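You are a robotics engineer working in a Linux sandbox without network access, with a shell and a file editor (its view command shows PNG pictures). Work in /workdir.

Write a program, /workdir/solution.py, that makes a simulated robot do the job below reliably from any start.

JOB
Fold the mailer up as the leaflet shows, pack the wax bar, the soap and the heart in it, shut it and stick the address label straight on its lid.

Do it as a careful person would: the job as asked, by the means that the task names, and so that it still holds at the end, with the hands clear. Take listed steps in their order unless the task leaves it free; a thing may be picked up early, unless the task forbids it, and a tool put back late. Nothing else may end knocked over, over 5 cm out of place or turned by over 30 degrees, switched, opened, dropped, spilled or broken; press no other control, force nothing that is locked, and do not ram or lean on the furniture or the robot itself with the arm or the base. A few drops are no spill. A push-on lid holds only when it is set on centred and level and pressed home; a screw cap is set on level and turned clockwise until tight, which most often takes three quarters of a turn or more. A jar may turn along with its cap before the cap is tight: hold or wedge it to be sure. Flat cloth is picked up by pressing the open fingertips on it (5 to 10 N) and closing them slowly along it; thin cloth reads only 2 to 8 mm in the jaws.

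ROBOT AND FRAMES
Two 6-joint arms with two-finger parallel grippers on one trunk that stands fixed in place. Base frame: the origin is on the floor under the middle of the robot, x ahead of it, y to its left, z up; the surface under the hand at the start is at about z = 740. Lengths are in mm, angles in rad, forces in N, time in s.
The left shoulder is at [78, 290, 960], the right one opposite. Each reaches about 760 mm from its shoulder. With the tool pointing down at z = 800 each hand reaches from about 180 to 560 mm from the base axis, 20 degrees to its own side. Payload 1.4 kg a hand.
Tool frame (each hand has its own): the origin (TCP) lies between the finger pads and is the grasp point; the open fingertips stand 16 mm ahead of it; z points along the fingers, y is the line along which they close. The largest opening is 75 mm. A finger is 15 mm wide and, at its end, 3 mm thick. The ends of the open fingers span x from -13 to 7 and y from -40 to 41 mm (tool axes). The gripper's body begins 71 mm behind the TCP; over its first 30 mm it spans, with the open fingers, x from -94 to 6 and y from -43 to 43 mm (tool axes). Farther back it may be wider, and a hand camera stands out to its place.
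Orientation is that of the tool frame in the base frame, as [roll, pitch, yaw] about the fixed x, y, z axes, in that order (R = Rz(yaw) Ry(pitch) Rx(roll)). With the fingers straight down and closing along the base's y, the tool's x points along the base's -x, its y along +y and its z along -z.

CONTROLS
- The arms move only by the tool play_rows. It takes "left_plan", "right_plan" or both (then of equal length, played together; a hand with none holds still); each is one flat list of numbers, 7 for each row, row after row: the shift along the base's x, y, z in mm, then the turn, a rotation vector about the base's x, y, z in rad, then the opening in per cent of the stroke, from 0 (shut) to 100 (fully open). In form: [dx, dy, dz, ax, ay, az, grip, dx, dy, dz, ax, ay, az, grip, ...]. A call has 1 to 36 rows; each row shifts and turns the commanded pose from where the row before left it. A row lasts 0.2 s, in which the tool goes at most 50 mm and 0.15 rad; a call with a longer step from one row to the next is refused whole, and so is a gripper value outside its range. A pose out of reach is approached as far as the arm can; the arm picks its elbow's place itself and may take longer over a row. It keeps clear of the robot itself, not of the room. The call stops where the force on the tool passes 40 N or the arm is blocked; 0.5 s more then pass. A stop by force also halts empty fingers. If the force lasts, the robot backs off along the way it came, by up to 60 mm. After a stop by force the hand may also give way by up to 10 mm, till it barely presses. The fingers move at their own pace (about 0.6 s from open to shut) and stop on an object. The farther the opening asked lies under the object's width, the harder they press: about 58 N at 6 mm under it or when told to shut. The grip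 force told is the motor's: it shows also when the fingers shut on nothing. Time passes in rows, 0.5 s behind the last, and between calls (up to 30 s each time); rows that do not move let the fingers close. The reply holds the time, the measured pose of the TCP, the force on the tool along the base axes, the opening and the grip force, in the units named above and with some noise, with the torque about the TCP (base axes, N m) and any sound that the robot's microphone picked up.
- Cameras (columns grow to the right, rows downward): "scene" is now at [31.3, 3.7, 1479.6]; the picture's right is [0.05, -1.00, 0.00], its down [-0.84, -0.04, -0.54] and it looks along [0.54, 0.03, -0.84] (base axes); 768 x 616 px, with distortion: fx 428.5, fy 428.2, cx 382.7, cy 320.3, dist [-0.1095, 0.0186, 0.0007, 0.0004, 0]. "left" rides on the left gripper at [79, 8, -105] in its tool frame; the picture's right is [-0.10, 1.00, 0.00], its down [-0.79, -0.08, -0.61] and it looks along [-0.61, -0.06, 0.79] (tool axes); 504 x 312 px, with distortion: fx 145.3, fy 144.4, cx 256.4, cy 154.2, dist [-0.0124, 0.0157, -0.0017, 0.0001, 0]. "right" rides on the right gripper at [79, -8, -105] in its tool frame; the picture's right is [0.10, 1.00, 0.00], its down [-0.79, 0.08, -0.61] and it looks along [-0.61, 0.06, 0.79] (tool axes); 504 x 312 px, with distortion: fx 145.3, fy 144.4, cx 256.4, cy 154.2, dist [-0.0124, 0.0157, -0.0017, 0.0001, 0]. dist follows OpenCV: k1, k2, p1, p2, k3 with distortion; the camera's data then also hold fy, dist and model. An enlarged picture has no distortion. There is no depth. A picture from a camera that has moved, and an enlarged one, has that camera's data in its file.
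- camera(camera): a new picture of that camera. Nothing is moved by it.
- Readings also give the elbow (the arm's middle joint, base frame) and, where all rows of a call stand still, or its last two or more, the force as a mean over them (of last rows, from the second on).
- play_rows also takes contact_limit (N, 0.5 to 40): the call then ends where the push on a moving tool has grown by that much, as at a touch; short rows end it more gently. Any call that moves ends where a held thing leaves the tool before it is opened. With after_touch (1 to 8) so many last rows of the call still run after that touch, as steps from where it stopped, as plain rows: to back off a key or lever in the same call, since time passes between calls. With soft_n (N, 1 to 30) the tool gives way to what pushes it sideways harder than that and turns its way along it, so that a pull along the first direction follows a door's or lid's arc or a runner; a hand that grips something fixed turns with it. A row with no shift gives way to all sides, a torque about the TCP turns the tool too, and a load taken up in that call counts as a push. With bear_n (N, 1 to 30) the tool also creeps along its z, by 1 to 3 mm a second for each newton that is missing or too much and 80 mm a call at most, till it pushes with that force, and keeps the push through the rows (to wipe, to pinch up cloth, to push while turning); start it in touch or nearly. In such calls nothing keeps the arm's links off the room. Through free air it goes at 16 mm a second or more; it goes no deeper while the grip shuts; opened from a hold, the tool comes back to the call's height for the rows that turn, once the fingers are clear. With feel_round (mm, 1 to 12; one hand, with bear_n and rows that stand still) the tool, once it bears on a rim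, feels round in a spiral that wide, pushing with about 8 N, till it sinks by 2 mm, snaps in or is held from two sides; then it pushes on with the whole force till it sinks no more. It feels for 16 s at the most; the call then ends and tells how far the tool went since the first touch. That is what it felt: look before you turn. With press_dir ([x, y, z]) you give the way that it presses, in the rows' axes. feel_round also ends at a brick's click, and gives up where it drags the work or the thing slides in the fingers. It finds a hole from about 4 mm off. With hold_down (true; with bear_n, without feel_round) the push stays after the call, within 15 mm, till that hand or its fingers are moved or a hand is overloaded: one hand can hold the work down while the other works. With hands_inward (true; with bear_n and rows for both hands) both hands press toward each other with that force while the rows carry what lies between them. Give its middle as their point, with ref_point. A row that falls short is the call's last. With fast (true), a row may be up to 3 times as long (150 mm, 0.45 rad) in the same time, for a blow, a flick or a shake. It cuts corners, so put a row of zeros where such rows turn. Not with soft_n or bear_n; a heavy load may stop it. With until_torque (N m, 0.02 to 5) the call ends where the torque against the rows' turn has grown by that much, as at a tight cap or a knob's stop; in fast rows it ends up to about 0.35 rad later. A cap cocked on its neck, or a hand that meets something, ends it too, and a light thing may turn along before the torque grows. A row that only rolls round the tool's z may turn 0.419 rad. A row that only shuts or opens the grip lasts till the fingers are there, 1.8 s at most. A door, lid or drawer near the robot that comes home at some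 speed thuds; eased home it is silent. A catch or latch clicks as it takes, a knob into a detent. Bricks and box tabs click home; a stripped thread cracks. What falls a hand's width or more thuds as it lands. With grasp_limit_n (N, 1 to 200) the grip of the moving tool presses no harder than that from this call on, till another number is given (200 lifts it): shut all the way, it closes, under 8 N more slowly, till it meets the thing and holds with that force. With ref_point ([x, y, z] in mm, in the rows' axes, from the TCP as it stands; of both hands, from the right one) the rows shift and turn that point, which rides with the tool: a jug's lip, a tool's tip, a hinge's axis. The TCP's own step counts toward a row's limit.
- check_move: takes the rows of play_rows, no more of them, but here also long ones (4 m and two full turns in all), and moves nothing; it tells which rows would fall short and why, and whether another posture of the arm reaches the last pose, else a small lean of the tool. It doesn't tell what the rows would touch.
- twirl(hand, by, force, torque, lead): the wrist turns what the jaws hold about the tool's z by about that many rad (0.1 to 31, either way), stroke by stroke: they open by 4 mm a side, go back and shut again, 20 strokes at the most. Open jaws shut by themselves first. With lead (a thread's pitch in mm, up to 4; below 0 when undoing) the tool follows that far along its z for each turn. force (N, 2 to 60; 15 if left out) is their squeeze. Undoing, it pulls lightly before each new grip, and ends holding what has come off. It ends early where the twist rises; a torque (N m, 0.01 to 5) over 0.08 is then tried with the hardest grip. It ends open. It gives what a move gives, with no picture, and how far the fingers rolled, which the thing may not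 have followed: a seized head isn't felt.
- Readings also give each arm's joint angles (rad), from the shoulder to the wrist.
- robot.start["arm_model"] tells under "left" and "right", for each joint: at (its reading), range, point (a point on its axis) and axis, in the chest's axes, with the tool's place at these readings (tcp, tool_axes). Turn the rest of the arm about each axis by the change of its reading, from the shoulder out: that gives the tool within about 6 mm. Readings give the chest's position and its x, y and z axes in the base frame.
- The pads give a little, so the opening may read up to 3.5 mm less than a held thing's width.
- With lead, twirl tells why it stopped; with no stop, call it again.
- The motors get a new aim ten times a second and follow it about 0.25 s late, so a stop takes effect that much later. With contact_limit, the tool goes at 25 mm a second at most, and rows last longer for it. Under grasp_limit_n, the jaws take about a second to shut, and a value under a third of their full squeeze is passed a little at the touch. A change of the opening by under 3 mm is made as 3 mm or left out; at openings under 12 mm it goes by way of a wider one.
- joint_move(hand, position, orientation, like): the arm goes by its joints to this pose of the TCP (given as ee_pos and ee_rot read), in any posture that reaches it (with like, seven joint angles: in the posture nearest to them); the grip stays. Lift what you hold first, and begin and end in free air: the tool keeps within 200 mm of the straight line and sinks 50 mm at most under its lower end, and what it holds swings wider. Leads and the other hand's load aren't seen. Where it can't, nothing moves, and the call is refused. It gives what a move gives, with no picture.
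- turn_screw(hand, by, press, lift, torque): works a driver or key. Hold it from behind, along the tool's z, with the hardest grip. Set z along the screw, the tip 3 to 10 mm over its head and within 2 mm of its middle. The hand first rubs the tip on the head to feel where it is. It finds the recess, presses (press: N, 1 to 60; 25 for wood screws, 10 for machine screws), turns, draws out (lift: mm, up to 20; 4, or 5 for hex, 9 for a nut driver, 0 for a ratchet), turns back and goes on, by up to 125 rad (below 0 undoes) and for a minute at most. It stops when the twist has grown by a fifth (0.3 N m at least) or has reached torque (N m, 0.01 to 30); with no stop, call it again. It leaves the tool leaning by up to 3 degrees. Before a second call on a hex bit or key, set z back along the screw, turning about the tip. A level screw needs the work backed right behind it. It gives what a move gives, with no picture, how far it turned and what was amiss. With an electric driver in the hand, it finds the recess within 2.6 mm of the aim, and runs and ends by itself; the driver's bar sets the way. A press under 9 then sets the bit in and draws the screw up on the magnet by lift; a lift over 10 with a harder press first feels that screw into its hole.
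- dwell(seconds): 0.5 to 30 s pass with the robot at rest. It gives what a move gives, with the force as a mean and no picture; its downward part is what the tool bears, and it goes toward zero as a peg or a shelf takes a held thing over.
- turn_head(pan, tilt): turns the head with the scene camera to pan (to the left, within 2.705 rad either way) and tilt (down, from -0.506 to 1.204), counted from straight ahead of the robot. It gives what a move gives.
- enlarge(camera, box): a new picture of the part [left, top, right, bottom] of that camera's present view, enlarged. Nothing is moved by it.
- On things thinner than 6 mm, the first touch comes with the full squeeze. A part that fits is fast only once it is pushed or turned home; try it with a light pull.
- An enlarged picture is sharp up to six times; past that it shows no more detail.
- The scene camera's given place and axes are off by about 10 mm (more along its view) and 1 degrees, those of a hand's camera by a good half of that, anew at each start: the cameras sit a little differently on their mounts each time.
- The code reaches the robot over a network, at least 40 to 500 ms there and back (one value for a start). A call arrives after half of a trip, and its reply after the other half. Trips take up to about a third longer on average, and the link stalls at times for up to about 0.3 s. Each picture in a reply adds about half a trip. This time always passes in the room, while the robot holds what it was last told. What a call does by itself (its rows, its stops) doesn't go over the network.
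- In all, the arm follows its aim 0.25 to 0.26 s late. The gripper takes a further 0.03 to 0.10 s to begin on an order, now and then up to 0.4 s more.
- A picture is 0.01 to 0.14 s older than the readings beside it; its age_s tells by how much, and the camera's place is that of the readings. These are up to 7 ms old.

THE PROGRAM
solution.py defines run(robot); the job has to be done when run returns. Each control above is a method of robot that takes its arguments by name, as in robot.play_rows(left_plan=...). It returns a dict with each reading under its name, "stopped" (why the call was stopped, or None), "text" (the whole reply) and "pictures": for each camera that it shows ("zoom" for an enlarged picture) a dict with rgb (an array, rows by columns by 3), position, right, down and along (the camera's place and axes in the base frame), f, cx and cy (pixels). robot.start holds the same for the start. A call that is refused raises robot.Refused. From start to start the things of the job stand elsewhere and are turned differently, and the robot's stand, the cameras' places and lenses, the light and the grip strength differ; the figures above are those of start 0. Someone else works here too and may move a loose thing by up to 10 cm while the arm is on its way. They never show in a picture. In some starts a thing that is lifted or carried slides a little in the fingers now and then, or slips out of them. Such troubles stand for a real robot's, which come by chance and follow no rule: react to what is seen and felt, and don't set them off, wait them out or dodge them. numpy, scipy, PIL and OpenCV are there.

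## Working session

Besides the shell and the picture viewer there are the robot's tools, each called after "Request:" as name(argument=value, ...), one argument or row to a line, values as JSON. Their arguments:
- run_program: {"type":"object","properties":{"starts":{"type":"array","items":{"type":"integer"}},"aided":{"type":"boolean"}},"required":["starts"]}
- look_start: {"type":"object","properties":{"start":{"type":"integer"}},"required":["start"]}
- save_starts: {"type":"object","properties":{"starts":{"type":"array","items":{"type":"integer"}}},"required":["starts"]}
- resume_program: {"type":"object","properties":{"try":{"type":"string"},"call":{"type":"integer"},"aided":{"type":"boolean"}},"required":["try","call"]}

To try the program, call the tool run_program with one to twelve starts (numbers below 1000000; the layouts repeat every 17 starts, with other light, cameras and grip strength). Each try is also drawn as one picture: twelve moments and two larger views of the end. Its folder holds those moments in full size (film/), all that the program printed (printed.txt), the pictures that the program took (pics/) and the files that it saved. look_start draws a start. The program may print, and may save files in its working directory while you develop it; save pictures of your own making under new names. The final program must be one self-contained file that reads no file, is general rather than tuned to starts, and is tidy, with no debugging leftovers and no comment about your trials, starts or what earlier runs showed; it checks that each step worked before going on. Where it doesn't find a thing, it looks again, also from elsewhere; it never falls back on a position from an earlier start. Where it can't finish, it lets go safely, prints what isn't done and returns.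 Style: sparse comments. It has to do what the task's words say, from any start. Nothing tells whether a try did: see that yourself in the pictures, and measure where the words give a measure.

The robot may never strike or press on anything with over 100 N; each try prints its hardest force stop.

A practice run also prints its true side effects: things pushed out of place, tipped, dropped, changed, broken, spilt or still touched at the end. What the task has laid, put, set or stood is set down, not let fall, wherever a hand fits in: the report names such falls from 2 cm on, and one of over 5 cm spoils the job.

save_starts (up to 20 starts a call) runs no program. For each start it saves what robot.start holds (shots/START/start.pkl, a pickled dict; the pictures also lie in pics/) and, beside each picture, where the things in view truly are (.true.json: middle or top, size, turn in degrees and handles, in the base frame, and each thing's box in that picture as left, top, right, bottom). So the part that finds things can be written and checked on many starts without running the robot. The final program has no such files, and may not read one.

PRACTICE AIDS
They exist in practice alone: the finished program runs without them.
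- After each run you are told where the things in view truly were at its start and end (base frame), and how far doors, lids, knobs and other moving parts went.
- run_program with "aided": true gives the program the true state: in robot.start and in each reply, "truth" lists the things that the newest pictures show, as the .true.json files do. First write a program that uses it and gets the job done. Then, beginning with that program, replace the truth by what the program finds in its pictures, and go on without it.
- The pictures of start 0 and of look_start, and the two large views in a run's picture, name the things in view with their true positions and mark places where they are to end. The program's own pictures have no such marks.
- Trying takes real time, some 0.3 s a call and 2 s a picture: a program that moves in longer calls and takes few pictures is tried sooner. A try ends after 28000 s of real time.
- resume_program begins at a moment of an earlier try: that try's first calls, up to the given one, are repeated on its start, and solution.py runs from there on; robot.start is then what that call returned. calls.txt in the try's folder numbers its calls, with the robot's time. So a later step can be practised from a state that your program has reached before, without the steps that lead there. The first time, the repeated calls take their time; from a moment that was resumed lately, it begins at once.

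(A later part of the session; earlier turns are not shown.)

```bash
cd /workdir; cat src/fold.py src/shut.py; cat dev/d8.py; cat dev/dev.py; cat dev/full.py dev/b.sh dev/m.sh
```

```text
GRIP = 15


def raise_back(b, most):
    """Rolls a finger under the end of the tuck, lifts the lid on it and pushes the back wall over."""
    rig = b.rig

    def roll(p, lean, force=(0, 0, 0), lean_x=0):
        return b.way(p, (lean_x, lean, 180), force, off=(0, -2, 0))

    def lifted(angle, lean, y=293, push=3, lean_x=0):
        p = b.on("tuck", (-30, y, 0), {"back": angle, "lid": angle, "tuck": angle / 4})[0]
        inward = unit(vec(-30, 59, 0) - p)
        return roll(p, lean, push * inward + 0.1 * angle * np.cross(inward, X), lean_x)

    def at(angle, force=0.0):
        return b.push("back", {"back": angle}, (-30, 104, -1.5), (0, max(135 - angle, 5), 180), force)

    b.press(R, (-25, -42, 2), (-1, -53, 179), 15)
    if b.mailer.angle["back"] < 25:
        b.go(L, roll((-30, 303, 45), -20))
        rig.move({L: [roll((-30, 302, 15), -20), roll((-30, 301, 0), -20), roll((-30, 301, 0), -20, (0, 0, -2))]}, 8)
        rig.move({L: [roll((-30, 294, 0), lean, force) for lean, force in ((-20, (0, -1, -2)), (-20, (0, -4, -2)), (-20, (0, -3, -0.5)), (-5, (0, -3, -0.5)))]
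                     + [lifted(0.5, 5), lifted(1.5, 20), lifted(2.5, 56), lifted(4, 62, 275, 1)]}, 4)
        rig.move({L: [lifted(8, 62, 275, 0, -20), b.way((-30, 255, 80), (-33, 65, 183))]}, 8); Q(b, 'under', (0, 90, 10), [L])
        if b.look(("back", 0, 40), ("lid", 0, 30), ("tuck", 0, 20))["back"] < 6:
            b.leave(L)
            return b.leave(R)
        rig.move({L: [b.way((-30, y, z), lean) for y, z, lean in ((226, 91, (-32, 72, 185)), (181, 87, (-28, 72, 185)), (135, 87, (-24, 71, 180)),
                                                                  (102, 80, (-15, 57, 180)), (73, 68, (-10, 45, 180)))]}, 10)
    else:
        b.go(L, Way(backed(at(b.mailer.angle["back"] - 20).t, 50), 0))
    rig.move({R: Way(force=-20 * Z)})
    rig.move({L: [at(a, 2) for a in (85, 100, 112, 125)] + [at(138, 8), at(most, 12)]}, 12)
    rig.ask("dwell", seconds=4); Q(b, 'over', (0, 50, 40), [L])
    rig.move({L: [at(a) for a in (140, 130, 115, 100, 85)] + [b.way((-30, 120, 50), (-10, 55, 180)), b.way((-30, 200, 120), (-10, 45, 180))]}, 14)
    b.mailer = b.mailer.bent({"back": 85, "lid": 0, "tuck": 0, "left back ear": -15, "right back ear": -15})
    b.leave(R)


def raise_front(b):
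    rig, a = b.rig, b.mailer.angle
    grab = b.push("tuck", {}, (-30, 275, CARD / 2), (-25, 90 - a["back"] - a["lid"] - a["tuck"], 180), gap=50)
    b.approach(L, Way(backed(grab.t, 50), 50))
    rig.move({L: grab}, 15)
    rig.grip(L, 0, grasp_limit_n=GRIP)
    expect(rig.width(L) > 1, "the tuck is not in the fingers")
    level_again = b.carry(L, level(425, 45, -25), about(PANELS["back"].crease, -24))
    low = (0, -54, 180)
    b.go(R, b.way((-35, -140, 40), low))
    rig.move({R: [b.way((-35, -135, 7), low), b.way((-35, -102, 5), low)]}, 12)
    rig.move({L: level_again}, 10)
    b.leave(L, 50, 10, gap=40)
    b.press(L, (-30, 16, 2), (-22, 3, 180), 22, 16)
    b.look(("front", 5, 35), ("back", 65, 95))
    over_front(b)


def over_front(b):
    rig = b.rig

    def at(angle, force=0):
        return b.push("front", {"front": angle}, (-35, -103, -1.5), (0, -np.interp(angle, (30, 70, 90, 110, 130), (56, 36, 28, 36, 50)), 180), force)

    rig.move({R: [at(20, 4), at(45, 5)]}, 8)
    b.fold(R, [at(a, np.interp(a, (65, 100, 130, 140), (5.5, 3.3, 3.3, 8))) for a in range(50, 141, 10)]); S(b, 'over')
    rig.move({R: [at(a) for a in (130, 110, 90, 65)] + [b.way((-35, -140, 75), (0, -45, 180))]}, 14)
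    b.leave(L)


def hold_front(b, x=-58, lean=-40):
    """Pinches the front wall with the hand that doesn't work on this side, and stands the wall up."""
    rig, hand, angle = b.rig, b.holder, b.mailer.angle["front"]
    grab = b.push("front", {}, (x, -96, CARD / 2), (lean, 0, 180), gap=36)
    grab.t = pose(grab.t[:3, 3], about(b.mailer.crease("front"), angle - 90)[:3, :3] @ grab.t[:3, :3])
    b.approach(hand, Way(backed(grab.t, 25, 35), 36))
    rig.move({hand: grab}, 12)
    rig.grip(hand, 0, grasp_limit_n=GRIP)
    expect(rig.width(hand) > 1, "the front wall is not in the fingers")
    if angle < 86:
        rig.move({hand: about(b.mailer.crease("front"), 87 - angle) @ grab.t})
        b.mailer.angle["front"] = 87


def fold_ears(b):
    rig, hand = b.rig, b.worker
    ears = {"front ear": ((137, -92, -2), {0: (35, -18, -6), 40: (41, -22, -12), 80: (52, -7, -11), 120: (46, 5, -10), 160: (36, 10, -10)}),
            "back ear": ((140, 85, -2), {0: (55, 10, -70), 30: (55, 5, -70), 60: (60, -6, -68), 75: (57, -16, -45), 90: (54, -12, -15),
                                         120: (43, -20, -10), 160: (39, -25, -18)})}
    for ear, (p, leans) in ears.items():
        def at(angle, force=0.0):
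            return b.push(ear, {ear: angle}, p, curve(angle, leans), force)

        now = b.mailer.angle[b.name(ear)]
        if now > 82:
            continue
        before = at(now - 20)
        b.go(hand, Way(backed(before.t, 45, 15), 0))
        rig.move({hand: [before, at(now, 1)]}, 12)
        b.fold(hand, [at(a, curve(a, {75: 2.0, 100: 1.2})) for a in (*range(0, 151, 15), 160) if a > now + 5]); S(b, ear)
        rig.move({hand: [at(a) for a in (150, 125, 100)] + [shifted(backed(at(85).t, 20), 50 * Z)]}, 14); S(b, 'rest')
        b.mailer.angle[b.name(ear)] = 98


def side_way(b, outer, over, force=0.0):
    """The inner finger on the side flap, with the outer wall at one angle and the inner wall turned on from it by another."""
    total = outer + over
    gap = curve(total, {70: 0, 110: 60, 180: 60, 225: 44, 250: 28})
    lean = curve(total, {30: 50, 70: 40, 100: 30, 180: 20, 225: 10, 250: 3})
    top = min(0.7 * over, 90)
    return b.push("inner", {"outer": outer, "top": top, "inner": over - top}, (208, -35, -1.5), (lean, curve(total, {60: 0, 120: -10}), -90), force,
                  gap=gap, off=(0, gap / 2, 0))


def raise_side(b):
    """Raises the outer side wall and breaks the creases at its top."""
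    rig, hand = b.rig, b.worker
    held = rig.way[b.holder].t
    rig.move({b.holder: shifted(pose(held[:3, 3], turn(b.mailer.place[:3, 1], -6 * b.side) @ held[:3, :3]), 22 * Z)}, 10)
    low = (49, 0, -90)
    b.go(hand, b.way((255, -38, 40), low))
    rig.move({hand: [b.way((246, -38, 8), low), b.way((212, -38, 7), low)]}, 12); Q(b, 'under')
    rig.move({b.holder: [held, Way(force=-12 * Z)]}, 8); Q(b, 'down')
    b.fold(hand, [side_way(b, a, 10, 1.5) for a in range(10, 91, 16)] + [side_way(b, 90, a, 3) for a in range(25, 101, 15)], 2)
    Q(b, 'up')
    back = [side_way(b, *a) for a in ((90, 80), (80, 55), (60, 35), (35, 25))]
    rig.move({hand: back + [shifted(back[-1].t, 60 * Z)]}, 14); Q(b, 'rest')


def stand_back(b):
    """Pushes the back wall upright by the lid's wing; only then do its ears fit under the side wall's top."""
    rig, hand, back = b.rig, b.worker, b.mailer.angle["back"]

    def at(angle, force=0.0):
        return b.push("wing", {"back": angle}, (120, 184, -1), (55, -12, 0), force, gap=60, off=(0, -30, 0))

    b.go(hand, Way(backed(at(back - 6).t, 45), 60))
    rig.move({hand: [at(back - 6), at(back, 0.5), at(91, 1.2), at(91, 1.2)]}, 5); Q(b, 'stand', (0, 60, 60))
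    rig.move({hand: [at(80), backed(at(80).t, 45)]}, 8)


def roll_side(b):
    """Holds the outer wall shut with one finger, rolls the inner wall over with the other and draws its tabs into the slots."""
    rig, hand = b.rig, b.worker

    def cup(over, outer=90, force=(-2, 0, -3)):
        top = min(0.65 * over, 90)
        angles = {"outer": outer, "top": top, "inner": over - top}
        inner = b.on("inner", (207, -35, 0), angles)[0]
        outer = b.on("outer", (98.25 + curve(over, {50: 54, 90: 42, 135: 28, 160: 22}), -35, 0), angles)[0]
        dx, _, dz = outer - inner
        return b.way((inner + outer) / 2, (math.degrees(math.atan2(-dz, dx)), -12, -90), force, math.hypot(dx, dz))

    def astride(gap, z, lean=0, force=(-0.5, 0, 0)):
        return b.way((98.5 + (62 - z) * max(-lean, 0) * DEG - max(gap, 9) / 2, -35, z), (lean, -12, -90), force, gap)

    first = cup(60, 85, (0, 0, 0))
    before = pose(apply(about(b.mailer.crease(b.name("outer")), b.mailer.angle[b.name("outer")] - 95), first.t[:3, 3]), first.t[:3, :3])
    b.go(hand, Way(shifted(before, b.mailer.place[:3, :3] @ (36 * b.side, 0, 12)), first.gap))
    rig.move({hand: [before, first, cup(65, 90, (-2, 0, -1))]}, 10, grasp_limit_n=25); Q(b, 'cup')
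    b.fold(hand, [cup(over) for over in range(80, 129, 16)], 0); Q(b, 'over')
    rig.move({hand: [astride(44, 26, 12), astride(40, 13), astride(40, 13, -11), astride(31, 13, -11)]}, 5); Q(b, 'low')
    for _ in range(3):
        rig.move({hand: [astride(22, 13, -9), astride(12, 13.5, -5), astride(0, 14, -1), astride(0, 14, 2), astride(0, 14, 2)] + [astride(0, 14)] * 3}, 2); Q(b, 'shut')
        if rig.width(hand) < 11:
            break
    wall = apply(inv(b.mailer.place), rig.tip(hand))[0] * b.side

    def along(z, gap, force=0):
        return b.way((wall, -35, z), (0, -12, -90), (0, 0, -force), gap)

    rig.move({hand: [Way(gap=15)] * 2 + [along(18, 15)]}, 8); Q(b, 'open')
    rig.grip(hand, 0, grasp_limit_n=4); Q(b, 'light')
    rig.move({hand: [along(4, 0, 20), along(4, 0, 20), along(5, 0)]}, 3); Q(b, 'down')
    rig.move({hand: [along(5, 20), along(8, 40), along(40, 60), b.way((110, -35, 125), (15, -12, -90), gap=70)]}, 12, grasp_limit_n=GRIP); Q(b, 'off')


def seat_side(b):
    """Presses on the side wall's top till the tabs click."""
    rig, hand = b.rig, b.worker

    def at(z, force=0):
        return b.way((95, -22, z), (-2, -18, 0), (0, 0, -force))

    b.approach(hand, at(90))
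    rig.move({hand: at(74)}, 8)
    rig.settle(hand, at(74).t[:3, 3])
    rig.move({hand: [Way(shifted(rig.way[hand].t, -9 * Z), force=-f * Z) for f in (0, 5)]}, 6); Q(b, 'on')
    for force in (12, 19, 26):
        if force < 20 or not rig.clicked:
            rig.move({hand: Way(force=-force * Z)}); Q(b, 'f%d' % force)
    b.leave(hand); Q(b, 'off')


def fold_tuck(b):
    rig, hand, a = b.rig, b.worker, b.mailer.angle
    flat = inv(b.mailer.bent({"back": 90, "lid": 0, "tuck": 0}).poses()["tuck"]) @ b.way((50, 59, 211), (50, 0, 0)).t

    def at(tuck, lid=0.0):
        return b.mailer.bent({"tuck": tuck, "lid": a["lid"] + lid}).poses()["tuck"] @ flat

    b.go(hand, Way(backed(at(a["tuck"]), 30, 15), 40))
    rig.move({hand: at(a["tuck"])}, 12)
    rig.grip(hand, 0, grasp_limit_n=25); Q(b, 'pinch', (0, 40, 190))
    rig.move({hand: [at(tuck, -tuck / 12) for tuck in np.linspace(a["tuck"], 93, 8)]}, 10)
    rig.ask("dwell", seconds=3); Q(b, 'over', (0, 40, 190)); S(b, 'over', (0, 20, 130))
    rig.move({hand: [at(75, -3), at(50)]}, 12); Q(b, 'back', (0, 40, 190))
    b.leave(hand, 35, 15, gap=40)
    a["tuck"] = 45


def twist_wing(b):
    """Breaks the wing's crease in a pinch: a push on the flat wing would bend the lid instead."""
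    rig, hand, now = b.rig, b.worker, b.mailer.angle[b.name("wing")]
    flat = b.push("wing", {"wing": 0}, (124, 192, CARD / 2), (57, -b.mailer.angle["lid"], 0)).t

    def at(angle):
        return about(b.mailer.crease(b.name("wing")), angle) @ flat

    b.go(hand, Way(backed(at(now), 40), 44))
    rig.move({hand: at(now)}, 12)
    rig.grip(hand, 0, grasp_limit_n=25); Q(b, 'pinch', (87 * b.side, 30, 130))
    rig.move({hand: [at(a) for a in np.linspace(now, 78, 6)] + [Way()] * 3}, 10); Q(b, 'twist', (87 * b.side, 30, 130))
    rig.move({hand: [at(55), at(38), Way(gap=30), Way(), backed(at(38), 40)]}, 12); Q(b, 'free', (87 * b.side, 30, 130))
    b.mailer.angle[b.name("wing")] = 35


def fold_wing(b, most=158):
    rig, hand = b.rig, b.worker

    def at(angle, force=0.0):
        return b.push("wing", {"wing": angle}, (133, 180, -2), (57, curve(angle, {-25: 8, 0: 12, 30: 10, 120: -20, 155: -38}), 0), force)

    if b.mailer.angle[b.name("wing")] < 30:
        twist_wing(b)
    now = b.mailer.angle[b.name("wing")]
    b.go(hand, Way(backed(at(now - 30).t, 35), 0))
    rig.move({hand: [at(now - 30), at(now, 0.7)]}, 12)
    b.fold(hand, [at(a, curve(a, {45: 1.5, 75: 2.6, 100: 1.9})) for a in (*range(50, most - 7, 15), most) if a > now]); S(b, 'wing', (0, 20, 130))
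    rig.move({hand: [at(a) for a in (most - 12, 120, 95)] + [backed(at(80).t, 30, 10)]}, 14); Q(b, 'rest', (87 * b.side, 30, 130))
    b.mailer.angle[b.name("wing")] = 90


def shut_lid(b):
    """Takes the corner of lid and tuck between the fingers and leads it down until the tuck is behind the front wall."""
    rig, hand = b.rig, b.worker

    def corner(lid, tuck, on_lid, on_tuck, force=0.0):
        angles = {"lid": lid, "tuck": tuck}
        rear, normal = b.on("lid", (10, 236.9 - on_lid, 0), angles)
        front = b.on("tuck", (10, 236.9 + on_tuck, 0), angles)[0]
        gap = np.linalg.norm(rear - front)
        way = b.way((rear + front) / 2, (22, 0, 0), force * (normal + np.cross(X, normal)), gap)
        _, dy, dz = rear - front
        way.t = pose(way.t[:3, 3], turn(b.mailer.place[:3, 0], math.degrees(math.atan2(dz, dy))) @ way.t[:3, :3])
        return way

    def pressing(lid, force):
        return b.push("lid", {"lid": lid, "tuck": 100}, (10, 205, 0), (22, -20, 0), force, gap=62, off=(0, -31, 0))

    lid = b.mailer.angle["lid"]
    first = corner(lid, 112, 22, 40)
    steps = [b.push("tuck", {"tuck": a}, (10, 277, -1), (26, 4, 0), f, gap=60, off=(0, 30, 0)) for a, f in ((30, 0), (55, 1), (80, 2), (100, 2.5))]
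    b.approach(hand, Way(backed(steps[0].t, 10, 10), 60))
    rig.move({hand: steps}, 8)
    rig.move({hand: [Way(first.t, first.gap, -2.5 * Z)]}, 8); Q(b, 'corner', (0, 40, 180))
    table = {0: (112, 22, 40), 30: (113, 30, 36), 55: (117, 34, 33), 70: (115, 34, 25)}
    b.fold(hand, [corner(a, *curve(a, table), 2.3) for a in (*np.linspace(lid, 60, 7)[1:], 66, 70)], 0)
    rig.move({hand: [pressing(a, f) for a, f in ((70, 2.5), (70, 2.5), (80, 3.5), (90, 4))]}, 6); Q(b, 'down', (0, -50, 60))
    for f in (8, 14):
        rig.move({hand: Way(force=-f * Z)}); Q(b, 'f', (0, -50, 60))
    rig.ask("dwell", seconds=3)
    b.leave(hand); Q(b, 'off', (0, -50, 60))
exec(open('/workdir/dev/dry.py').read())
def log(*a): pass
def S(*a,**k): pass
Q=LS=keep=S
def label_in_hand(rig,held): return held
F={f'{h} {e}':90 for h in HANDS for e in ('front ear','back ear','outer','top','inner','wing')}|{'front':89,'back':89,'tuck':89,'lid':90}
arm=Arm(R)
for s in range(17):
    t=truth_of(s)['address label']; place=level(t['centre'][0]-8,t['centre'][1],t['yaw'],815)
    def merit(choice):
        shapes = [Shape(arm, backed(place @ label_pinch(*choice), back), 34) for back in (0, 50)]
        return min(min(s.room * 100, s.off_trunk(), 25) for s in shapes) - 0.2 * abs(choice[0])
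    ch = max(((slant, roll) for slant in range(-30, 31, 5) for roll in (1, -1)), key=merit)
    b=bench(level(424,45,-60),F,quiet=2); stick_label(b,inv(label_pinch(*ch,0,7)))
    print(s,t['centre'][:2],t['yaw'],ch,round(merit(ch)),summary(b)[:60])

import os, sys, pickle, traceback
np.set_printoptions(precision=1, suppress=True, linewidth=200)
LOG = open('log.txt', 'w')
def log(*a):
    print(*[round(float(v), 2) if isinstance(v, (float, np.floating)) else v for v in a], file=LOG, flush=True)

class Spy:
    def __init__(s, robot, n=0):
        s._r = robot; s.n = n; s.truth = robot.start.get('truth'); s.start = robot.start; s.Refused = robot.Refused; s.t = 0
    def __getattr__(s, k):
        f = getattr(s._r, k)
        def g(**kw):
            s.n += 1
            r = f(**kw)
            if r.get('truth'): s.truth = r['truth']
            s.t = r.get('time_s', s.t)
            if r.get('stopped'): log('   STOP', s.n, r['stopped'][:150])
            if k != 'play_rows' and 'heard' in r['text']: log('   HEARD', s.n, k, [l for l in r['text'].split('\n') if 'heard' in l])
            if k == 'play_rows':
                for l in r['text'].split('\n'):
                    if not l.startswith(('time_s', 'left_', 'right_', 'chest', 'head pan', 'left joints', 'right joints', 'stopped', 'stops so far')): log('   TEXT', s.n, l[:170])
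            return r
        return g

def _pack(o):
    if isinstance(o, Spy): return ('@robot',)
    if type(o) is globals().get(type(o).__name__) and type(o).__module__ == __name__ and hasattr(o, '__dict__'):
        return ('@obj', type(o).__name__, {k: _pack(v) for k, v in o.__dict__.items()})
    if isinstance(o, dict): return {k: _pack(v) for k, v in o.items() if k not in ('pictures',)}
    if isinstance(o, list): return [_pack(v) for v in o]
    return o
def _unpack(o, robot):
    if isinstance(o, tuple) and len(o) and isinstance(o[0], str) and o[0] == '@robot': return robot
    if isinstance(o, tuple) and len(o) and isinstance(o[0], str) and o[0] == '@obj':
        x = object.__new__(globals()[o[1]]); x.__dict__.update({k: _unpack(v, robot) for k, v in o[2].items()}); return x
    if isinstance(o, dict): return {k: _unpack(v, robot) for k, v in o.items()}
    if isinstance(o, list): return [_unpack(v, robot) for v in o]
    return o
def checkpoint(name, state, spy):
    log('CHECKPOINT', name, 'call', spy.n, 't', spy.t)
    pickle.dump((spy.n, _pack(state)), open(f'cp_{name}.pkl', 'wb'))
def restore(path, robot):
    n, st = pickle.load(open('/workdir/runs/' + path, 'rb')); spy = Spy(robot, n)
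    return _unpack(st, spy), spy
_last = {}
def angles(spy):
    now = {t['name'].replace('mailer ', '').replace('left ', 'L').replace('right ', 'R').replace(' wall', '').replace(' ear', 'E').replace('wall ',''): round(t['now']) for t in spy.truth or [] if 'now' in t}
    now |= {'@': (*[round(c) for c in t['centre']], round(t['yaw']), t['tilt']) for t in spy.truth or [] if t['name'] == 'mailer'}
    out = ' '.join(f'{k}={v}' for k, v in now.items() if (v != _last.get(k) if k == '@' else abs(v - _last.get(k, 0)) > 1))
    _last.update({k: v for k, v in now.items() if k == '@' or abs(v - _last.get(k, 0)) > 1})
    return [out]
def show(rig, tag, B=None, hands=HANDS):
    Bi = inv(B) if B is not None else np.eye(4)
    log(rig.robot.n, tag, *[f"{h[0].upper()}{apply(Bi, rig.tip(h))} e{Bi[:3,:3]@(rig.tip(h)-rig.way[h].t[:3,3])} f{Bi[:3,:3]@rig.force(h)} g{rig.width(h)}" for h in hands])
def brief(m):
    return f"[{m.place[0,3]:.1f} {m.place[1,3]:.1f} {yaw_of(m.place):.1f}] "+' '.join(f"{k.replace('left ','L').replace('right ','R').replace(' ear','E')}={v:.1f}" for k,v in m.angle.items() if abs(v)>0.05)
_k = [0]
def snap(rig, p, rad=200, tag=''):
    v = rig.close_up(np.asarray(p, float), rad); log(rig.robot.n, '  snap', _k[0], tag, *angles(rig.robot)); cv2.imwrite(f's{_k[0]:02d}.jpg', v.rgb[..., ::-1]); _k[0] += 1
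    return v
def hsnap(rig, h, box=None):
    v = rig.hand_view(h, box); log(rig.robot.n, '  hsnap', _k[0], *angles(rig.robot)); cv2.imwrite(f's{_k[0]:02d}.jpg', v.rgb[..., ::-1]); _k[0] += 1
    return v
def overlay(view, m, hidden=None):
    im = view.rgb.copy()
    e = Edges(view, m, PANELS, np.zeros((view.h, view.w), np.float32) if hidden is None else hidden)
    if hidden is not None: im[hidden > .5] //= 2
    for p, ev in zip(e.uv, e.evidence()): cv2.circle(im, tuple(np.int32(p * 8)), 12, (255, 255, 0) if ev > .5 else (255, 0, 255), -1, cv2.LINE_AA, 3)
    return im
def keep(im):
    cv2.imwrite(f's{_k[0]:02d}.jpg', im[..., ::-1]); _k[0] += 1
def S(b, tag, p=(0, 20, 50), rad=230):
    show(b.rig, tag, b.mailer.place); snap(b.rig, apply(b.mailer.place, p), rad)
def recentre(b):
    rig=b.rig; d=np.append(np.mean([a.x[6:8] for a in rig.arm.values()],0),0)
    for h,a in rig.arm.items(): a.x[6:9]-=d; rig.way[h]=Way(shifted(rig.way[h].t,-d),rig.way[h].gap,rig.way[h].force)
    rig.scene.pose=shifted(rig.scene.pose,-d); rig.scene_fix=inv(rig.scene.given)@rig.scene.pose; b.mailer.place=shifted(b.mailer.place,-d)
def P(b,tag):
    out=[]
    for p in ((0,70,50),(0,-62,40),(95*b.side,0,60)): b.rig.close_up(apply(b.mailer.place,p),25); out+=angles(b.rig.robot)
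    show(b.rig,tag+' '+' '.join(out),b.mailer.place)
DEEP=False
def Q(b,tag,p=None,hands=None):
    b.rig.close_up(apply(b.mailer.place,(92*b.side,0,50) if p is None else p),25)
    show(b.rig,tag+' '+angles(b.rig.robot)[0],b.mailer.place,hands or [b.worker])
def resync(b):
    rig=b.rig; rig.reply=rig.robot.start; rig.clicked=False
    for h in HANDS:
        t=rig.sent[h]; off=np.linalg.norm(rig.reading(h)[:3,3]-t[:3,3])
        rig.ask('joint_move',hand=h,position=[float(v) for v in t[:3,3]],orientation=[float(v) for v in Rotation.from_matrix(t[:3,:3]).as_euler('xyz')])
        log('resync',h,off,np.linalg.norm(rig.reading(h)[:3,3]-t[:3,3]))
    b.look()
def LS(b,place,tag,hand=True):
    snap(b.rig,b.rig.tip(R)+(20,0,0),110); show(b.rig,tag+' '+str([(t['centre'],t['yaw'],t['tilt'],t['foot_top_z']) for t in b.rig.robot.truth if t['name']=='address label']),place,[R])
    if hand: hsnap(b.rig,R,[150,90,360,220])
def parked(b):
    rig=b.rig; rig.reply=rig.robot.start
    for h in HANDS: rig.rest(h,0)
    resync(b)
SHUT={'lid':91,'tuck':88,'back':90,'front':90,'left wing':89,'right wing':89}
def drive(robot, cp=None, first=0, last=13, prep=None):
    if cp: 
        (b,),robot=restore(cp,robot); b.tries=0
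        if prep: prep(b)
        else: resync(b)
    else:
        robot=Spy(robot); b=survey(Rig(robot)); checkpoint('survey',[b],robot)
    for i,(name,*step) in list(enumerate(STEPS))[first:last+1]:
        try:
            log('====',i,name); carry_out(b,*step); checkpoint(str(i),[b],robot)
        except Exception as e:
            log('FAILED',traceback.format_exc()[-700:])
            if i!=10: break
def run(robot): drive(robot)
#!/bin/bash
cd /workdir; cat $(cat dev/order.txt) dev/dev.py "$@" > solution.py; python3 -m py_compile solution.py
#!/bin/bash
# compact logs of the last n runs (or given dirs); optional grep pattern in $G
cd /workdir; if [[ $1 =~ ^[0-9]{1,2}$ ]]; then ds=$(ls -d runs/* | tail -$1); else ds=$(ls -d runs/$1*); fi
for d in $ds; do echo "## $d"; sed -E "s/ [LR]?(front|back|frontE|backE|outer|top|inner)=(89|90)(\.[0-9])?\b//g; s/'//g; s/np.float64//g; s/array//g; s/  +/ /g" $d/log.txt | grep -E "${G:-.}" | cut -c1-${W:-170}; done
```

```bash
cd /workdir; cat src/goods.py src/slide.py
```

```text
HEART = vec(*[(25.5 * math.sin(t) ** 3, 4 + 1.59 * np.dot((13, -5, -2, -1), np.cos(t * np.arange(1, 5)))) for t in np.linspace(0, 2 * math.pi, 32)])
GOODS = {"wax bar": flat_outline(vec((45, -20.5), (45, 20.5))), "soap": flat_outline(vec((34, -23.5), (34, 23.5))), "heart": HEART}
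# Where the jaws take each thing: their middle in its frame, the bearing across them, and the width between them.
GRASPS = {"wax bar": [(0, 0, 0, 41)], "soap": [(0, 0, 0, 47)], "heart": [(0, 9, 90, 51), (-6.5, 3.3, 46, 45), (6.5, 3.3, -46, 45)]}
THICK = 16.0


def colours(view):
    """Masks of each thing's colour, of its paper band and of the bare table, told apart by how they differ from the table."""
    r, g, b = np.log(np.moveaxis(cv2.GaussianBlur(view.rgb, (3, 3), 0), -1, 0) + 8.0)
    u, v = (d - np.median(d[view.wood] if view.wood.any() else d) for d in (r - g, b - g))
    own = {"wax bar": (v > 0.5) & (v + 2 * u > 0.45) & (u < 0.2), "soap": (u < -0.04) & (u > -0.35) & (v < -0.13), "heart": u > 0.4}
    return own, (v > 0.2) & (np.abs(u + 0.2) < 0.2), (np.abs(u) < 0.1) & (np.abs(v) < 0.13) | view.teal


def find_good(view, hidden, name, near, reach, edge):
    """The thing's place within reach of the point near on the level where it lies, or None."""
    own, paper, bare = colours(view)
    vote = np.where(own[name], 1.0, np.where(bare | np.any(list(own.values()), 0), -1.0, 0.3 * paper)) * (1 - hidden)
    cell, k = 1.5, 46

    def ground(image, middle, n):
        grid = middle + cell * np.moveaxis(np.mgrid[-n:n + 1, -n:n + 1, :1], 0, -1)[:, :, 0]
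        return grid, view.sample(image, view.project(grid))

    grid, seen = ground(own[name] * (1 - hidden), near + THICK / 2 * Z, int(reach / cell))
    seen = cv2.GaussianBlur(np.float32(seen * (grid[..., 0] > edge)), (0, 0), 15, borderType=cv2.BORDER_CONSTANT)
    middle = grid[np.unravel_index(seen.argmax(), seen.shape)]
    grid, seen = ground(vote, middle, k + 30)
    ray = middle - view.pose[:3, 3]
    best = (0, None)
    for yaw in range(0, 360 if name == "heart" else 180, 3):
        shape = np.zeros((2 * k + 1,) * 2, np.uint8)
        for z in np.linspace(-0.45, 0.45, 4) * THICK:
            outline = GOODS[name] @ turn(Z, yaw)[:2, :2].T + z * ray[:2] / ray[2]
            cv2.fillPoly(shape, [np.int32((outline / cell + k)[:, ::-1] * 16)], 1, shift=4)
        score = cv2.matchTemplate(seen, np.float32(shape), cv2.TM_CCORR)
        i, j = np.unravel_index(score.argmax(), score.shape)
        best = max(best, (score[i, j], level(*grid[i + k, j + k, :2], yaw, near[2])), key=lambda b: b[0])
    share = best[0] * cell ** 2 / cv2.contourArea(np.float32(GOODS[name]))
    log('good', name, share, best[1] is not None and (best[1][:2, 3], round(yaw_of(best[1]))))
    return best[1] if share > 0.42 else None


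def see_goods(b, names):
    """Finds the things on the table, where need be with the left hand's camera."""
    rig, middle = b.rig, vec(b.edge + 250, 290, TABLE)
    view = rig.close_up(middle, 380)
    hidden = arm_mask(view, shapes_now(rig)); keep(view.rgb)
    found = {n: find_good(view, hidden, n, middle, 310, b.edge - 30) for n in names}
    for x, y, spin in ((400, 300, 180), (380, 120, 200), (300, 420, 160), (420, -60, 160)):
        missing = [n for n in names if found[n] is None]
        if missing:
            b.go(L, Way(hand_pose((x, y, TABLE + 230), -10, 0, spin), 75))
            view = rig.hand_view(L)
            hidden = arm_mask(view, shapes_now(rig))
            found |= {n: find_good(view, hidden, n, vec(x + 60, y, TABLE), 260, b.edge - 30) for n in missing}
    for n in names:
        if found[n] is None:
            raise Failed(f"the {n} is not to be seen")
    return found


def grasp_pose(grip, lean, tilt=0):
    """The hand at a level frame whose y runs from jaw to jaw, leaning toward its camera."""
    return grip @ hand_pose((-lean / 11, 0, 6 + abs(tilt) / 3), lean, tilt, 0)


def leeway(b, t):
    shapes, dots = [Shape(b.rig.arm[L], shifted(t, up * Z), 70) for up in (0, 50)], b.standing()[::3]
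    return min(min(100 * s.room - 12, s.off_trunk() - 12, s.off_table() - 5, s.distance(dots).min()) for s in shapes)


def grasps(b, name, place, others, leans):
    """The ways in which the left hand can take the thing, the best first: its grip in the thing's frame, width, lean and tilt."""
    ways = []
    for (x, y, bearing, width), flip, lean, tilt in itertools.product(GRASPS[name], (0, 180), leans, (0, -8, 8)):
        grip = level(x, y, bearing + flip, 0)
        room = leeway(b, grasp_pose(place @ grip, lean, tilt))
        jaws = apply(place @ grip, [(0, s * (width / 2 + 12), 0) for s in (1, -1)])
        free = min([np.linalg.norm(apply(p, np.column_stack([GOODS[n], 0 * GOODS[n][:, 0]]))[:, None] - jaws, axis=-1).min() for n, p in others.items()] + [20])
        if room > 0:
            ways.append((min(room, 12) + free - abs(tilt) - abs(lean - 15) / 5, (grip, width, lean, tilt)))
    return [way for _, way in sorted(ways, key=lambda w: -w[0])]


def holds(rig, width):
    return abs(rig.width(L) - width) < 7


def pick(b, name, place, grip, width, lean, tilt):
    """Takes the thing and lifts it a little. Gives the pose of the hand where it took it, or None."""
    rig, gap = b.rig, min(width + 24, 72)
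    b.go(L, Way(backed(grasp_pose(place @ grip, lean, tilt), 25, 35), gap))
    view = rig.hand_view(L, [130, 50, 380, 205]); keep(view.rgb)
    seen = find_good(view, arm_mask(view, shapes_now(rig)[:1]), name, place[:3, 3], 50, b.edge - 30)
    if seen is None:
        return None
    if name != "heart" and seen[:3, 0] @ place[:3, 0] < 0:
        seen = seen @ level(0, 0, 180, 0)
    if np.linalg.norm(seen[:3, 3] - place[:3, 3]) > 25 or abs(wrap(yaw_of(seen) - yaw_of(place))) > 20:
        return None
    low = grasp_pose(seen @ grip, lean, tilt)
    rig.move({L: [shifted(low, 25 * Z), low]}, 10)
    rig.settle(L, low[:3, 3], 1.5, tries=2)
    rig.grip(L, 0, grasp_limit_n=GRIP)
    if holds(rig, width) and rig.move({L: shifted(low, 38 * Z)}, 10, holding=True) and holds(rig, width):
        return low
    log('pick failed', rig.width(L))
    if rig.width(L) > 25:
        rig.move({L: shifted(low, 2 * Z)}, 10)
    b.leave(L, 15, 50, gap)
    return None


def set_down(b, t, width):
    rig = b.rig
    rig.move({L: [shifted(t, 6 * Z), shifted(t, -0.5 * Z)]}, 6)
    rig.move({L: [Way(gap=width + 5)] * 3})


def put_on_table(b, t, width):
    if holds(b.rig, width):
        b.go(L, Way(shifted(t, 40 * Z), 0), 50)
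    if b.rig.width(L) > 30:
        set_down(b, t, width)
        b.leave(L, 15, 50, width + 16)


def draw_near(b, place):
    """Draws a thing that can't be grasped where it lies toward the free part of the table, with a finger on its top."""
    top = place[:3, 3] + THICK * Z
    toward = unit(vec(400, 380, top[2]) - top)
    start, end = finger_pose(L, top), finger_pose(L, top + 90 * toward)
    b.go(L, Way(shifted(start, 45 * Z), 0))
    b.rig.move({L: [start, Way(force=-5 * Z), Way(end, 0, 2 * toward - 5 * Z)]}, 10)
    b.leave(L)


def in_the_way(p):
    return p[1] < 325 or p[1] < 440 and 250 < p[0] < 520


def park_good(b, name, found):
    """Puts the thing down where the folding leaves it alone and the hand can take it again for packing."""
    place, others = found[name], {n: p for n, p in found.items() if n != name}
    spots = [vec(x, y, TABLE) for x, y in ((560, 450), (565, 350), (470, 462), (370, 462), (270, 455), (620, 400), (232, 350))]
    spots = [p for p in spots if p[0] > b.edge + 45 and all(np.linalg.norm(p - o[:3, 3]) > 88 for o in others.values())]
    for way, spot, swing in itertools.product(grasps(b, name, place, others, (-25, -10, 5, 15, 25, 35, 45)), spots, (0, -40, 40, -80, 80)):
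        goal = level(*spot[:2], math.degrees(math.atan2(300 - spot[1], 60 - spot[0])) + swing)
        there = grasp_pose(goal, *way[2:])
        if min(leeway(b, there), leeway(b, grasp_pose(goal, PACK_LEAN))) > 4:
            log('park', name, way[1:], spot, swing)
            if pick(b, name, place, *way) is not None:
                put_on_table(b, there, way[1])
            break
    else:
        draw_near(b, place)
    b.park(L)


def clear_goods(b):
    for _ in range(6):
        found = see_goods(b, GOODS)
        left = [n for n, p in found.items() if in_the_way(p[:3, 3])]
        if not left:
            return b.park(L)
        park_good(b, max(left, key=lambda n: found[n][1, 3]), found)
    raise Failed("the goods can't be moved out of the way")


PACK_LEAN = 36


def packed(b):
    """The things whose colour shows on the mailer's floor."""
    view = b.rig.close_up(apply(b.mailer.place, (0, 0, 20)), 330); keep(view.rgb)
    own, grid = colours(view)[0], np.mgrid[-86:87:2, -56:57:2, 14:15].reshape(3, -1).T
    uv = view.project(apply(b.mailer.place, grid))
    seen = {n: grid[view.sample(own[n], uv) > 0.5] for n in GOODS}
    log('packed', {n: (len(p), p.mean(0)[:2] if len(p) else 0) for n, p in seen.items()})
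    return [n for n, p in seen.items() if len(p) > 70]


def pack_good(b, name, x, found):
    """Carries the thing low round the lid and in from the front, and sets it down at x."""
    rig, others = b.rig, {n: p for n, p in found.items() if n != name}
    ways = [way for way in grasps(b, name, found[name], others, (PACK_LEAN,)) if way[3] == 0]
    if not ways:
        return park_good(b, name, found)

    def inside(x, up=0.0, back=0.0, y=4):
        return backed(grasp_pose(b.mailer.place @ level(x, y, -90, CARD + up), PACK_LEAN, -np.clip(x, -35, 35) / 6), back)

    width, taken, way_in = ways[0][1], pick(b, name, found[name], *ways[0]), [inside(-250, 52, y=50), inside(-150, 15, 95), inside(x / 2, 15, 95)]
    if taken is None:
        return b.park(L)
    if b.go(L, Way(way_in[0], 0), 50) and b.unmoved() and rig.move({L: way_in[1:] + [inside(x, 54, 14), inside(x, 22)]}, 18, holding=True):
        set_down(b, inside(x), width); S(b, name, rad=150)
        rig.move({L: inside(x, 24)}, 10)
        if name == "soap":
            rig.move({L: [Way(inside(-3, 24), 0)] * 4 + [inside(-3)] + [Way(gap=g) for g in range(6, 63, 8)] + [Way(gap=62)] * 2}, 10)
            rig.move({L: [Way(gap=52), inside(-3, 24)]}, 10); S(b, 'spread', rad=150)
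        rig.move({L: [inside(0, 54, 14), *way_in[::-1]]}, 28)
    else:
        put_on_table(b, taken, width)
    b.park(L)


def finger_pose(hand, p):
    """A hand that points down at p, leaning toward its own shoulder as far as its reach asks for."""
    out = vec(p[0] - 60, p[1] - 300 * SIDE[hand], 0)
    lean = np.clip((np.linalg.norm(out) - 380) / 4.5, 0, 40) * DEG
    z = unit(unit(out) * math.tan(lean) - Z - SIDE[hand] * 0.2 * Y)
    return pose(p, frame(z, unit(Y + 0.3 * SIDE[hand] * X)))


def find_table_edge(view):
    """How far ahead the table begins, where the work is done."""
    xs, ys = np.meshgrid(np.arange(100, 640, 2.0), np.arange(-400, 501, 10.0))
    uv = view.project(np.stack([xs, ys, 0 * xs + TABLE], -1))
    rgb, wood = view.sample(view.rgb, uv), view.sample(view.wood, uv) > 0.5
    r, g, _ = np.median(rgb[wood & (xs > 340)], 0)
    top = wood & (rgb[..., 1] > 0.68 * g) & (rgb[..., 1] > (g / r - 0.07) * rgb[..., 0])
    step = ndimage.correlate1d(top.astype(float), np.repeat([-1.0, 1.0], 10), axis=1)

    def fit(line):
        columns = np.round((line[0] + line[1] * ys[:, 0] - 100) / 2).astype(int)
        return step[np.arange(len(ys)), columns.clip(0)].sum()

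    x, slope = max(((x, k) for x in range(130, 380, 3) for k in np.arange(-0.2, 0.21, 0.02)), key=fit)
    return x + 120 * abs(slope)


def between(a, b, s, pivot=(0, 48, 0)):
    """Part of the way from place a to place b, turning about the blank's middle."""
    return blend(a @ pose(pivot), b @ pose(pivot), s) @ inv(pose(pivot))


FOLLOW = 0.7


def off_card(points):
    return np.min([p.beyond(points) for p in PANELS.values()], 0)


def choose_fingers(rig, mailer, goal, edge):
    """Two points on the flat blank by which the hands can take it to the goal, though they slip on it."""
    grid = np.mgrid[-210:211:15, -105:286:15].reshape(2, -1).T
    grid = np.column_stack([grid, np.full(len(grid), CARD)])
    shares = np.linspace(0, 1, 5)
    tracks = np.stack([apply(between(mailer.place, goal, s / FOLLOW), grid) for s in shares], 1)
    slips = np.stack([apply(inv(between(mailer.place, goal, s)), tracks[:, k]) for k, s in enumerate(shares)], 1)
    on_card = np.max([off_card(slips + d) for d in 10 * vec(X, Y, -X, -Y)], (0, 2)) < 2
    usable = {}
    for h in HANDS:
        reach = np.linalg.norm(tracks[..., :2] - (60, 300 * SIDE[h]), axis=-1)
        ok = (tracks[..., 0] > max(edge + 25, 270)) & (reach > 250) & (reach < 560) & (tracks[..., 1] > -215)
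        usable[h] = np.flatnonzero(ok.all(1) & on_card), np.maximum(reach.max(1) - 430, 0)
    (i, far_i), (j, far_j) = usable[L], usable[R]
    across = (tracks[i][:, None, :, 1] - tracks[j][:, :, 1]).min(-1)
    span = np.linalg.norm(grid[i][:, None] - grid[j], axis=-1)
    off = np.linalg.norm((grid[i][:, None] + grid[j]) / 2 - (0, 48, CARD), axis=-1)
    cost = np.abs(span - 320) + 0.5 * off + 0.7 * (far_i[i][:, None] + far_j[j]) + np.maximum(160 - across, 0)
    cost[(across < 100) | (span < 220)] = np.inf
    for k in np.argsort(cost, None)[:12]:
        a, b = np.unravel_index(k, cost.shape)
        if np.isfinite(cost[a, b]):
            shapes = [[Shape(rig.arm[h], finger_pose(h, p)) for p in tracks[n]] for h, n in ((L, i[a]), (R, j[b]))]
            if all(min(l.room, r.room) > 0.08 and l.apart(r) > 20 and min(l.off_trunk(), r.off_trunk()) > 10 for l, r in zip(*shapes)):
                return {L: grid[i[a]], R: grid[j[b]]}
    return None


def stroke(rig, mailer, goal, points, press=4.0):
    """Presses on two points of the blank and slides it toward the goal."""
    def ways(s, up=0.0, down=0.0, drag=0.0):
        out = {}
        for h, p in points.items():
            here, ahead = (apply(between(mailer.place, goal, k / FOLLOW), p) for k in (s, s + 0.01))
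            out[h] = Way(finger_pose(h, here + up * Z), 0, -down * Z + drag * unit(ahead - here + 1e-6))
        return out

    def paths(steps):
        return {h: [w[h] for w in steps] for h in HANDS}

    rig.travel(paths([ways(0, 90), ways(0, 30)]))
    rig.move(paths([ways(0, 8), ways(0), ways(0, down=press)] + [ways(s, 0, press, 0.5 * press) for s in np.linspace(0, 1, 7)]), 16)
    show(rig,'stroke')
    let_up(rig, HANDS, 90)


def let_up(rig, hands, height):
    """Takes the push off where the hands have got to, and lifts them."""
    for h in hands:
        rig.way[h] = Way(rig.at(h), rig.way[h].gap, rig.force(h))
    rig.move({h: [rig.at(h), shifted(rig.at(h), 10 * Z), shifted(rig.at(h), height * Z)] for h in hands})


def slide_flat(rig, mailer, goal, edge):
    """Slides the flat blank clear of the things round it, turns it there and brings it to the goal."""
    middle = vec(edge + 205, 20, TABLE)
    for _ in range(16):
        turning = abs(wrap(yaw_of(goal) - yaw_of(mailer.place)))
        if turning < 4 and np.linalg.norm(goal[:3, 3] - mailer.place[:3, 3]) < 12:
            return mailer
        aim = goal
        if turning > 25:
            centred = np.linalg.norm(apply(mailer.place, (0, 48, 0)) - middle) < 35
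            aim = pose(middle, (goal if centred else mailer.place)[:3, :3]) @ pose((0, -48, 0))
        for share in 0.8 ** np.arange(10):
            there = between(mailer.place, aim, share)
            points = choose_fingers(rig, mailer, there, edge)
            if points:
                break
        else:
            raise Failed("the blank lies where the hands can't slide it")
        log('plan',brief(mailer),'->',brief(Mailer(there)),points[L][:2],points[R][:2])
        stroke(rig, mailer, there, points)
        mailer = see_flat(rig)
    raise Failed("the blank doesn't follow the hands")


def shapes_now(rig):
    return [Shape(rig.arm[h], rig.at(h), rig.width(h)) for h in HANDS]


def see_flat(rig):
    place, share = find_flat_blank([rig.scene_view()], OUTLINE)
    view = rig.close_up(apply(place, (0, 50, 0)), 330)
    return fit_mailer([(view, arm_mask(view, shapes_now(rig)))], Mailer(place), [], (20, 12, 6, 3, 2))[0]
```

```bash
cd /workdir; sed -i 's/for slant in range(-30, 31, 5)/for slant in range(-30, 11, 5)/' src/label.py dev/d8.py; time python3 dev/d8.py
```

```text
0 [460.0, -385.0] -90.0 (0, 1) 25 
1 [445.0, -344.0] -123.0 (0, -1) 25 
2 [305.0, -453.0] -78.0 (10, 1) 7 R:lid -0
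3 [513.0, -461.0] -53.0 (0, 1) 25 
4 [385.0, -379.0] -63.0 (0, 1) 25 
5 [353.0, -499.0] -85.0 (0, 1) 25 
6 [503.0, -386.0] -93.0 (0, 1) 25 
7 [440.0, -376.0] -116.0 (0, -1) 25 
8 [312.0, -362.0] -90.0 (5, 1) 8 
9 [577.0, -362.0] -81.0 (0, 1) 25 
10 [437.0, -408.0] -79.0 (0, 1) 25 
11 [353.0, -448.0] -78.0 (0, 1) 25 
12 [386.0, -350.0] -126.0 (0, -1) 25 
13 [563.0, -370.0] -72.0 (0, 1) 25 
14 [600.0, -397.0] -56.0 (0, 1) 25 
15 [412.0, -370.0] -126.0 (0, -1) 25 
16 [459.0, -469.0] -84.0 (0, 1) 25 
real	0m44.583s
user	0m44.179s
sys	0m0.109s
```

```bash
cd /workdir; dev/b.sh dev/full.py
```

```text
(no output)
```

Request:
run_program(
  starts=[33],
  aided=true,
)

```text
start 33: the program ran to its end; ended at 1596 s after 739 calls; force stops 0; side effects: none; picture: runs/072_start33/film.png
truly, at the start (base frame, mm): mailer middle [440.0, -240.0, 741.0], turned 32.0 degrees; wax bar middle [362.0, 147.0, 748.0], turned -152.0 degrees; mailer inside top [438.0, -236.0, 743.0], turned 32.0 degrees; soap middle [234.0, 158.0, 748.0], turned 97.0 degrees; heart middle [501.0, 98.0, 748.0], turned -107.0 degrees; address label middle [459.0, -469.0, 815.0], turned -84.0 degrees; mailer tuck flap middle [301.0, -14.0, 741.0], turned to -0.0 degrees (shut 90.0, open 0.0); mailer left back ear middle [290.0, -227.0, 741.0], turned to 0.0 degrees (shut 90.0, open 0.0); mailer left lid wing middle [252.0, -144.0, 741.0], turned to 0.0 degrees (shut 90.0, open 0.0); mailer lid middle [346.0, -87.0, 741.0], turned to -0.0 degrees (shut 90.0, open 0.0); mailer right lid wing middle [440.0, -29.0, 741.0], turned to 0.0 degrees (shut 90.0, open 0.0); mailer back wall middle [393.0, -163.0, 741.0], turned to -0.0 degrees (shut 90.0, open 0.0); mailer left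 outer wall middle [330.0, -308.0, 741.0], turned to -0.0 degrees (shut 90.0, open 0.0); mailer left wall top middle [300.0, -326.0, 741.0], turned to 0.0 degrees (shut 90.0, open 0.0); mailer left inner wall middle [271.0, -344.0, 741.0], turned to 0.0 degrees (shut 90.0, open 0.0); mailer left front ear middle [384.0, -379.0, 741.0], turned to -0.0 degrees (shut 90.0, open 0.0)
truly, at the end (base frame, mm): mailer middle [371.0, 1.0, 741.0], turned -29.0 degrees; wax bar middle [324.0, 28.0, 751.0], turned -112.0 degrees; mailer inside top [373.0, 5.0, 743.0], turned -29.0 degrees; soap middle [425.0, -22.0, 751.0], turned -121.0 degrees; heart middle [368.0, -7.0, 751.0], turned -29.0 degrees; address label middle [459.0, -469.0, 815.0], turned -84.0 degrees; label feeder middle [500.0, -464.0, 777.0], turned -84.0 degrees; mailer left back ear middle [303.0, 75.0, 771.0], turned to 89.5 degrees (shut 90.0, open 0.0); mailer tuck flap middle [339.0, -56.0, 864.0], turned to 41.3 degrees (shut 90.0, open 0.0); mailer left wall top middle [288.0, 47.0, 805.0], turned to 89.7 degrees (shut 90.0, open 0.0); mailer left lid wing middle [293.0, 40.0, 817.0], turned to 88.2 degrees (shut 90.0, open 0.0); mailer left outer wall middle [285.0, 49.0, 773.0], turned to 89.6 degrees (shut 90.0, open 0.0)
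truly, parts that move: mailer tuck flap turns from 90 (shut) to 0 (open) degrees: -0 at the start, -0.7 to 107 on the way, 41.3 at the end; mailer left back ear turns from 90 (shut) to 0 (open) degrees: 0 at the start, -27.9 to 153.1 on the way, 89.5 at the end; mailer left lid wing turns from 90 (shut) to 0 (open) degrees: 0 at the start, 0 to 148.5 on the way, 88.2 at the end; mailer lid turns from 90 (shut) to 0 (open) degrees: -0 at the start, -3.8 to 87.6 on the way, 55.3 at the end; mailer right lid wing turns from 90 (shut) to 0 (open) degrees: 0 at the start, 0 to 152.4 on the way, 89 at the end; mailer back wall turns from 90 (shut) to 0 (open) degrees: -0 at the start, -0 to 147.1 on the way, 91.2 at the end; mailer left outer wall turns from 90 (shut) to 0 (open) degrees: -0 at the start, -0 to 90.7 on the way, 89.6 at the end; mailer left wall top turns from 90 (shut) to 0 (open) degrees: 0 at the start, 0 to 98 on the way, 89.7 at the end
Trouble: the back wall doesn't stay up
Trouble: the tuck is not in the fingers
Trouble: the tuck is not in the fingers
Trouble: the front wall doesn't stay up
Trouble: an ear doesn't stay in
Trouble: the lid doesn't stay shut
Trouble: the lid doesn't stay shut
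Trouble: the lid doesn't stay shut
Trouble: the lid doesn't stay shut
```

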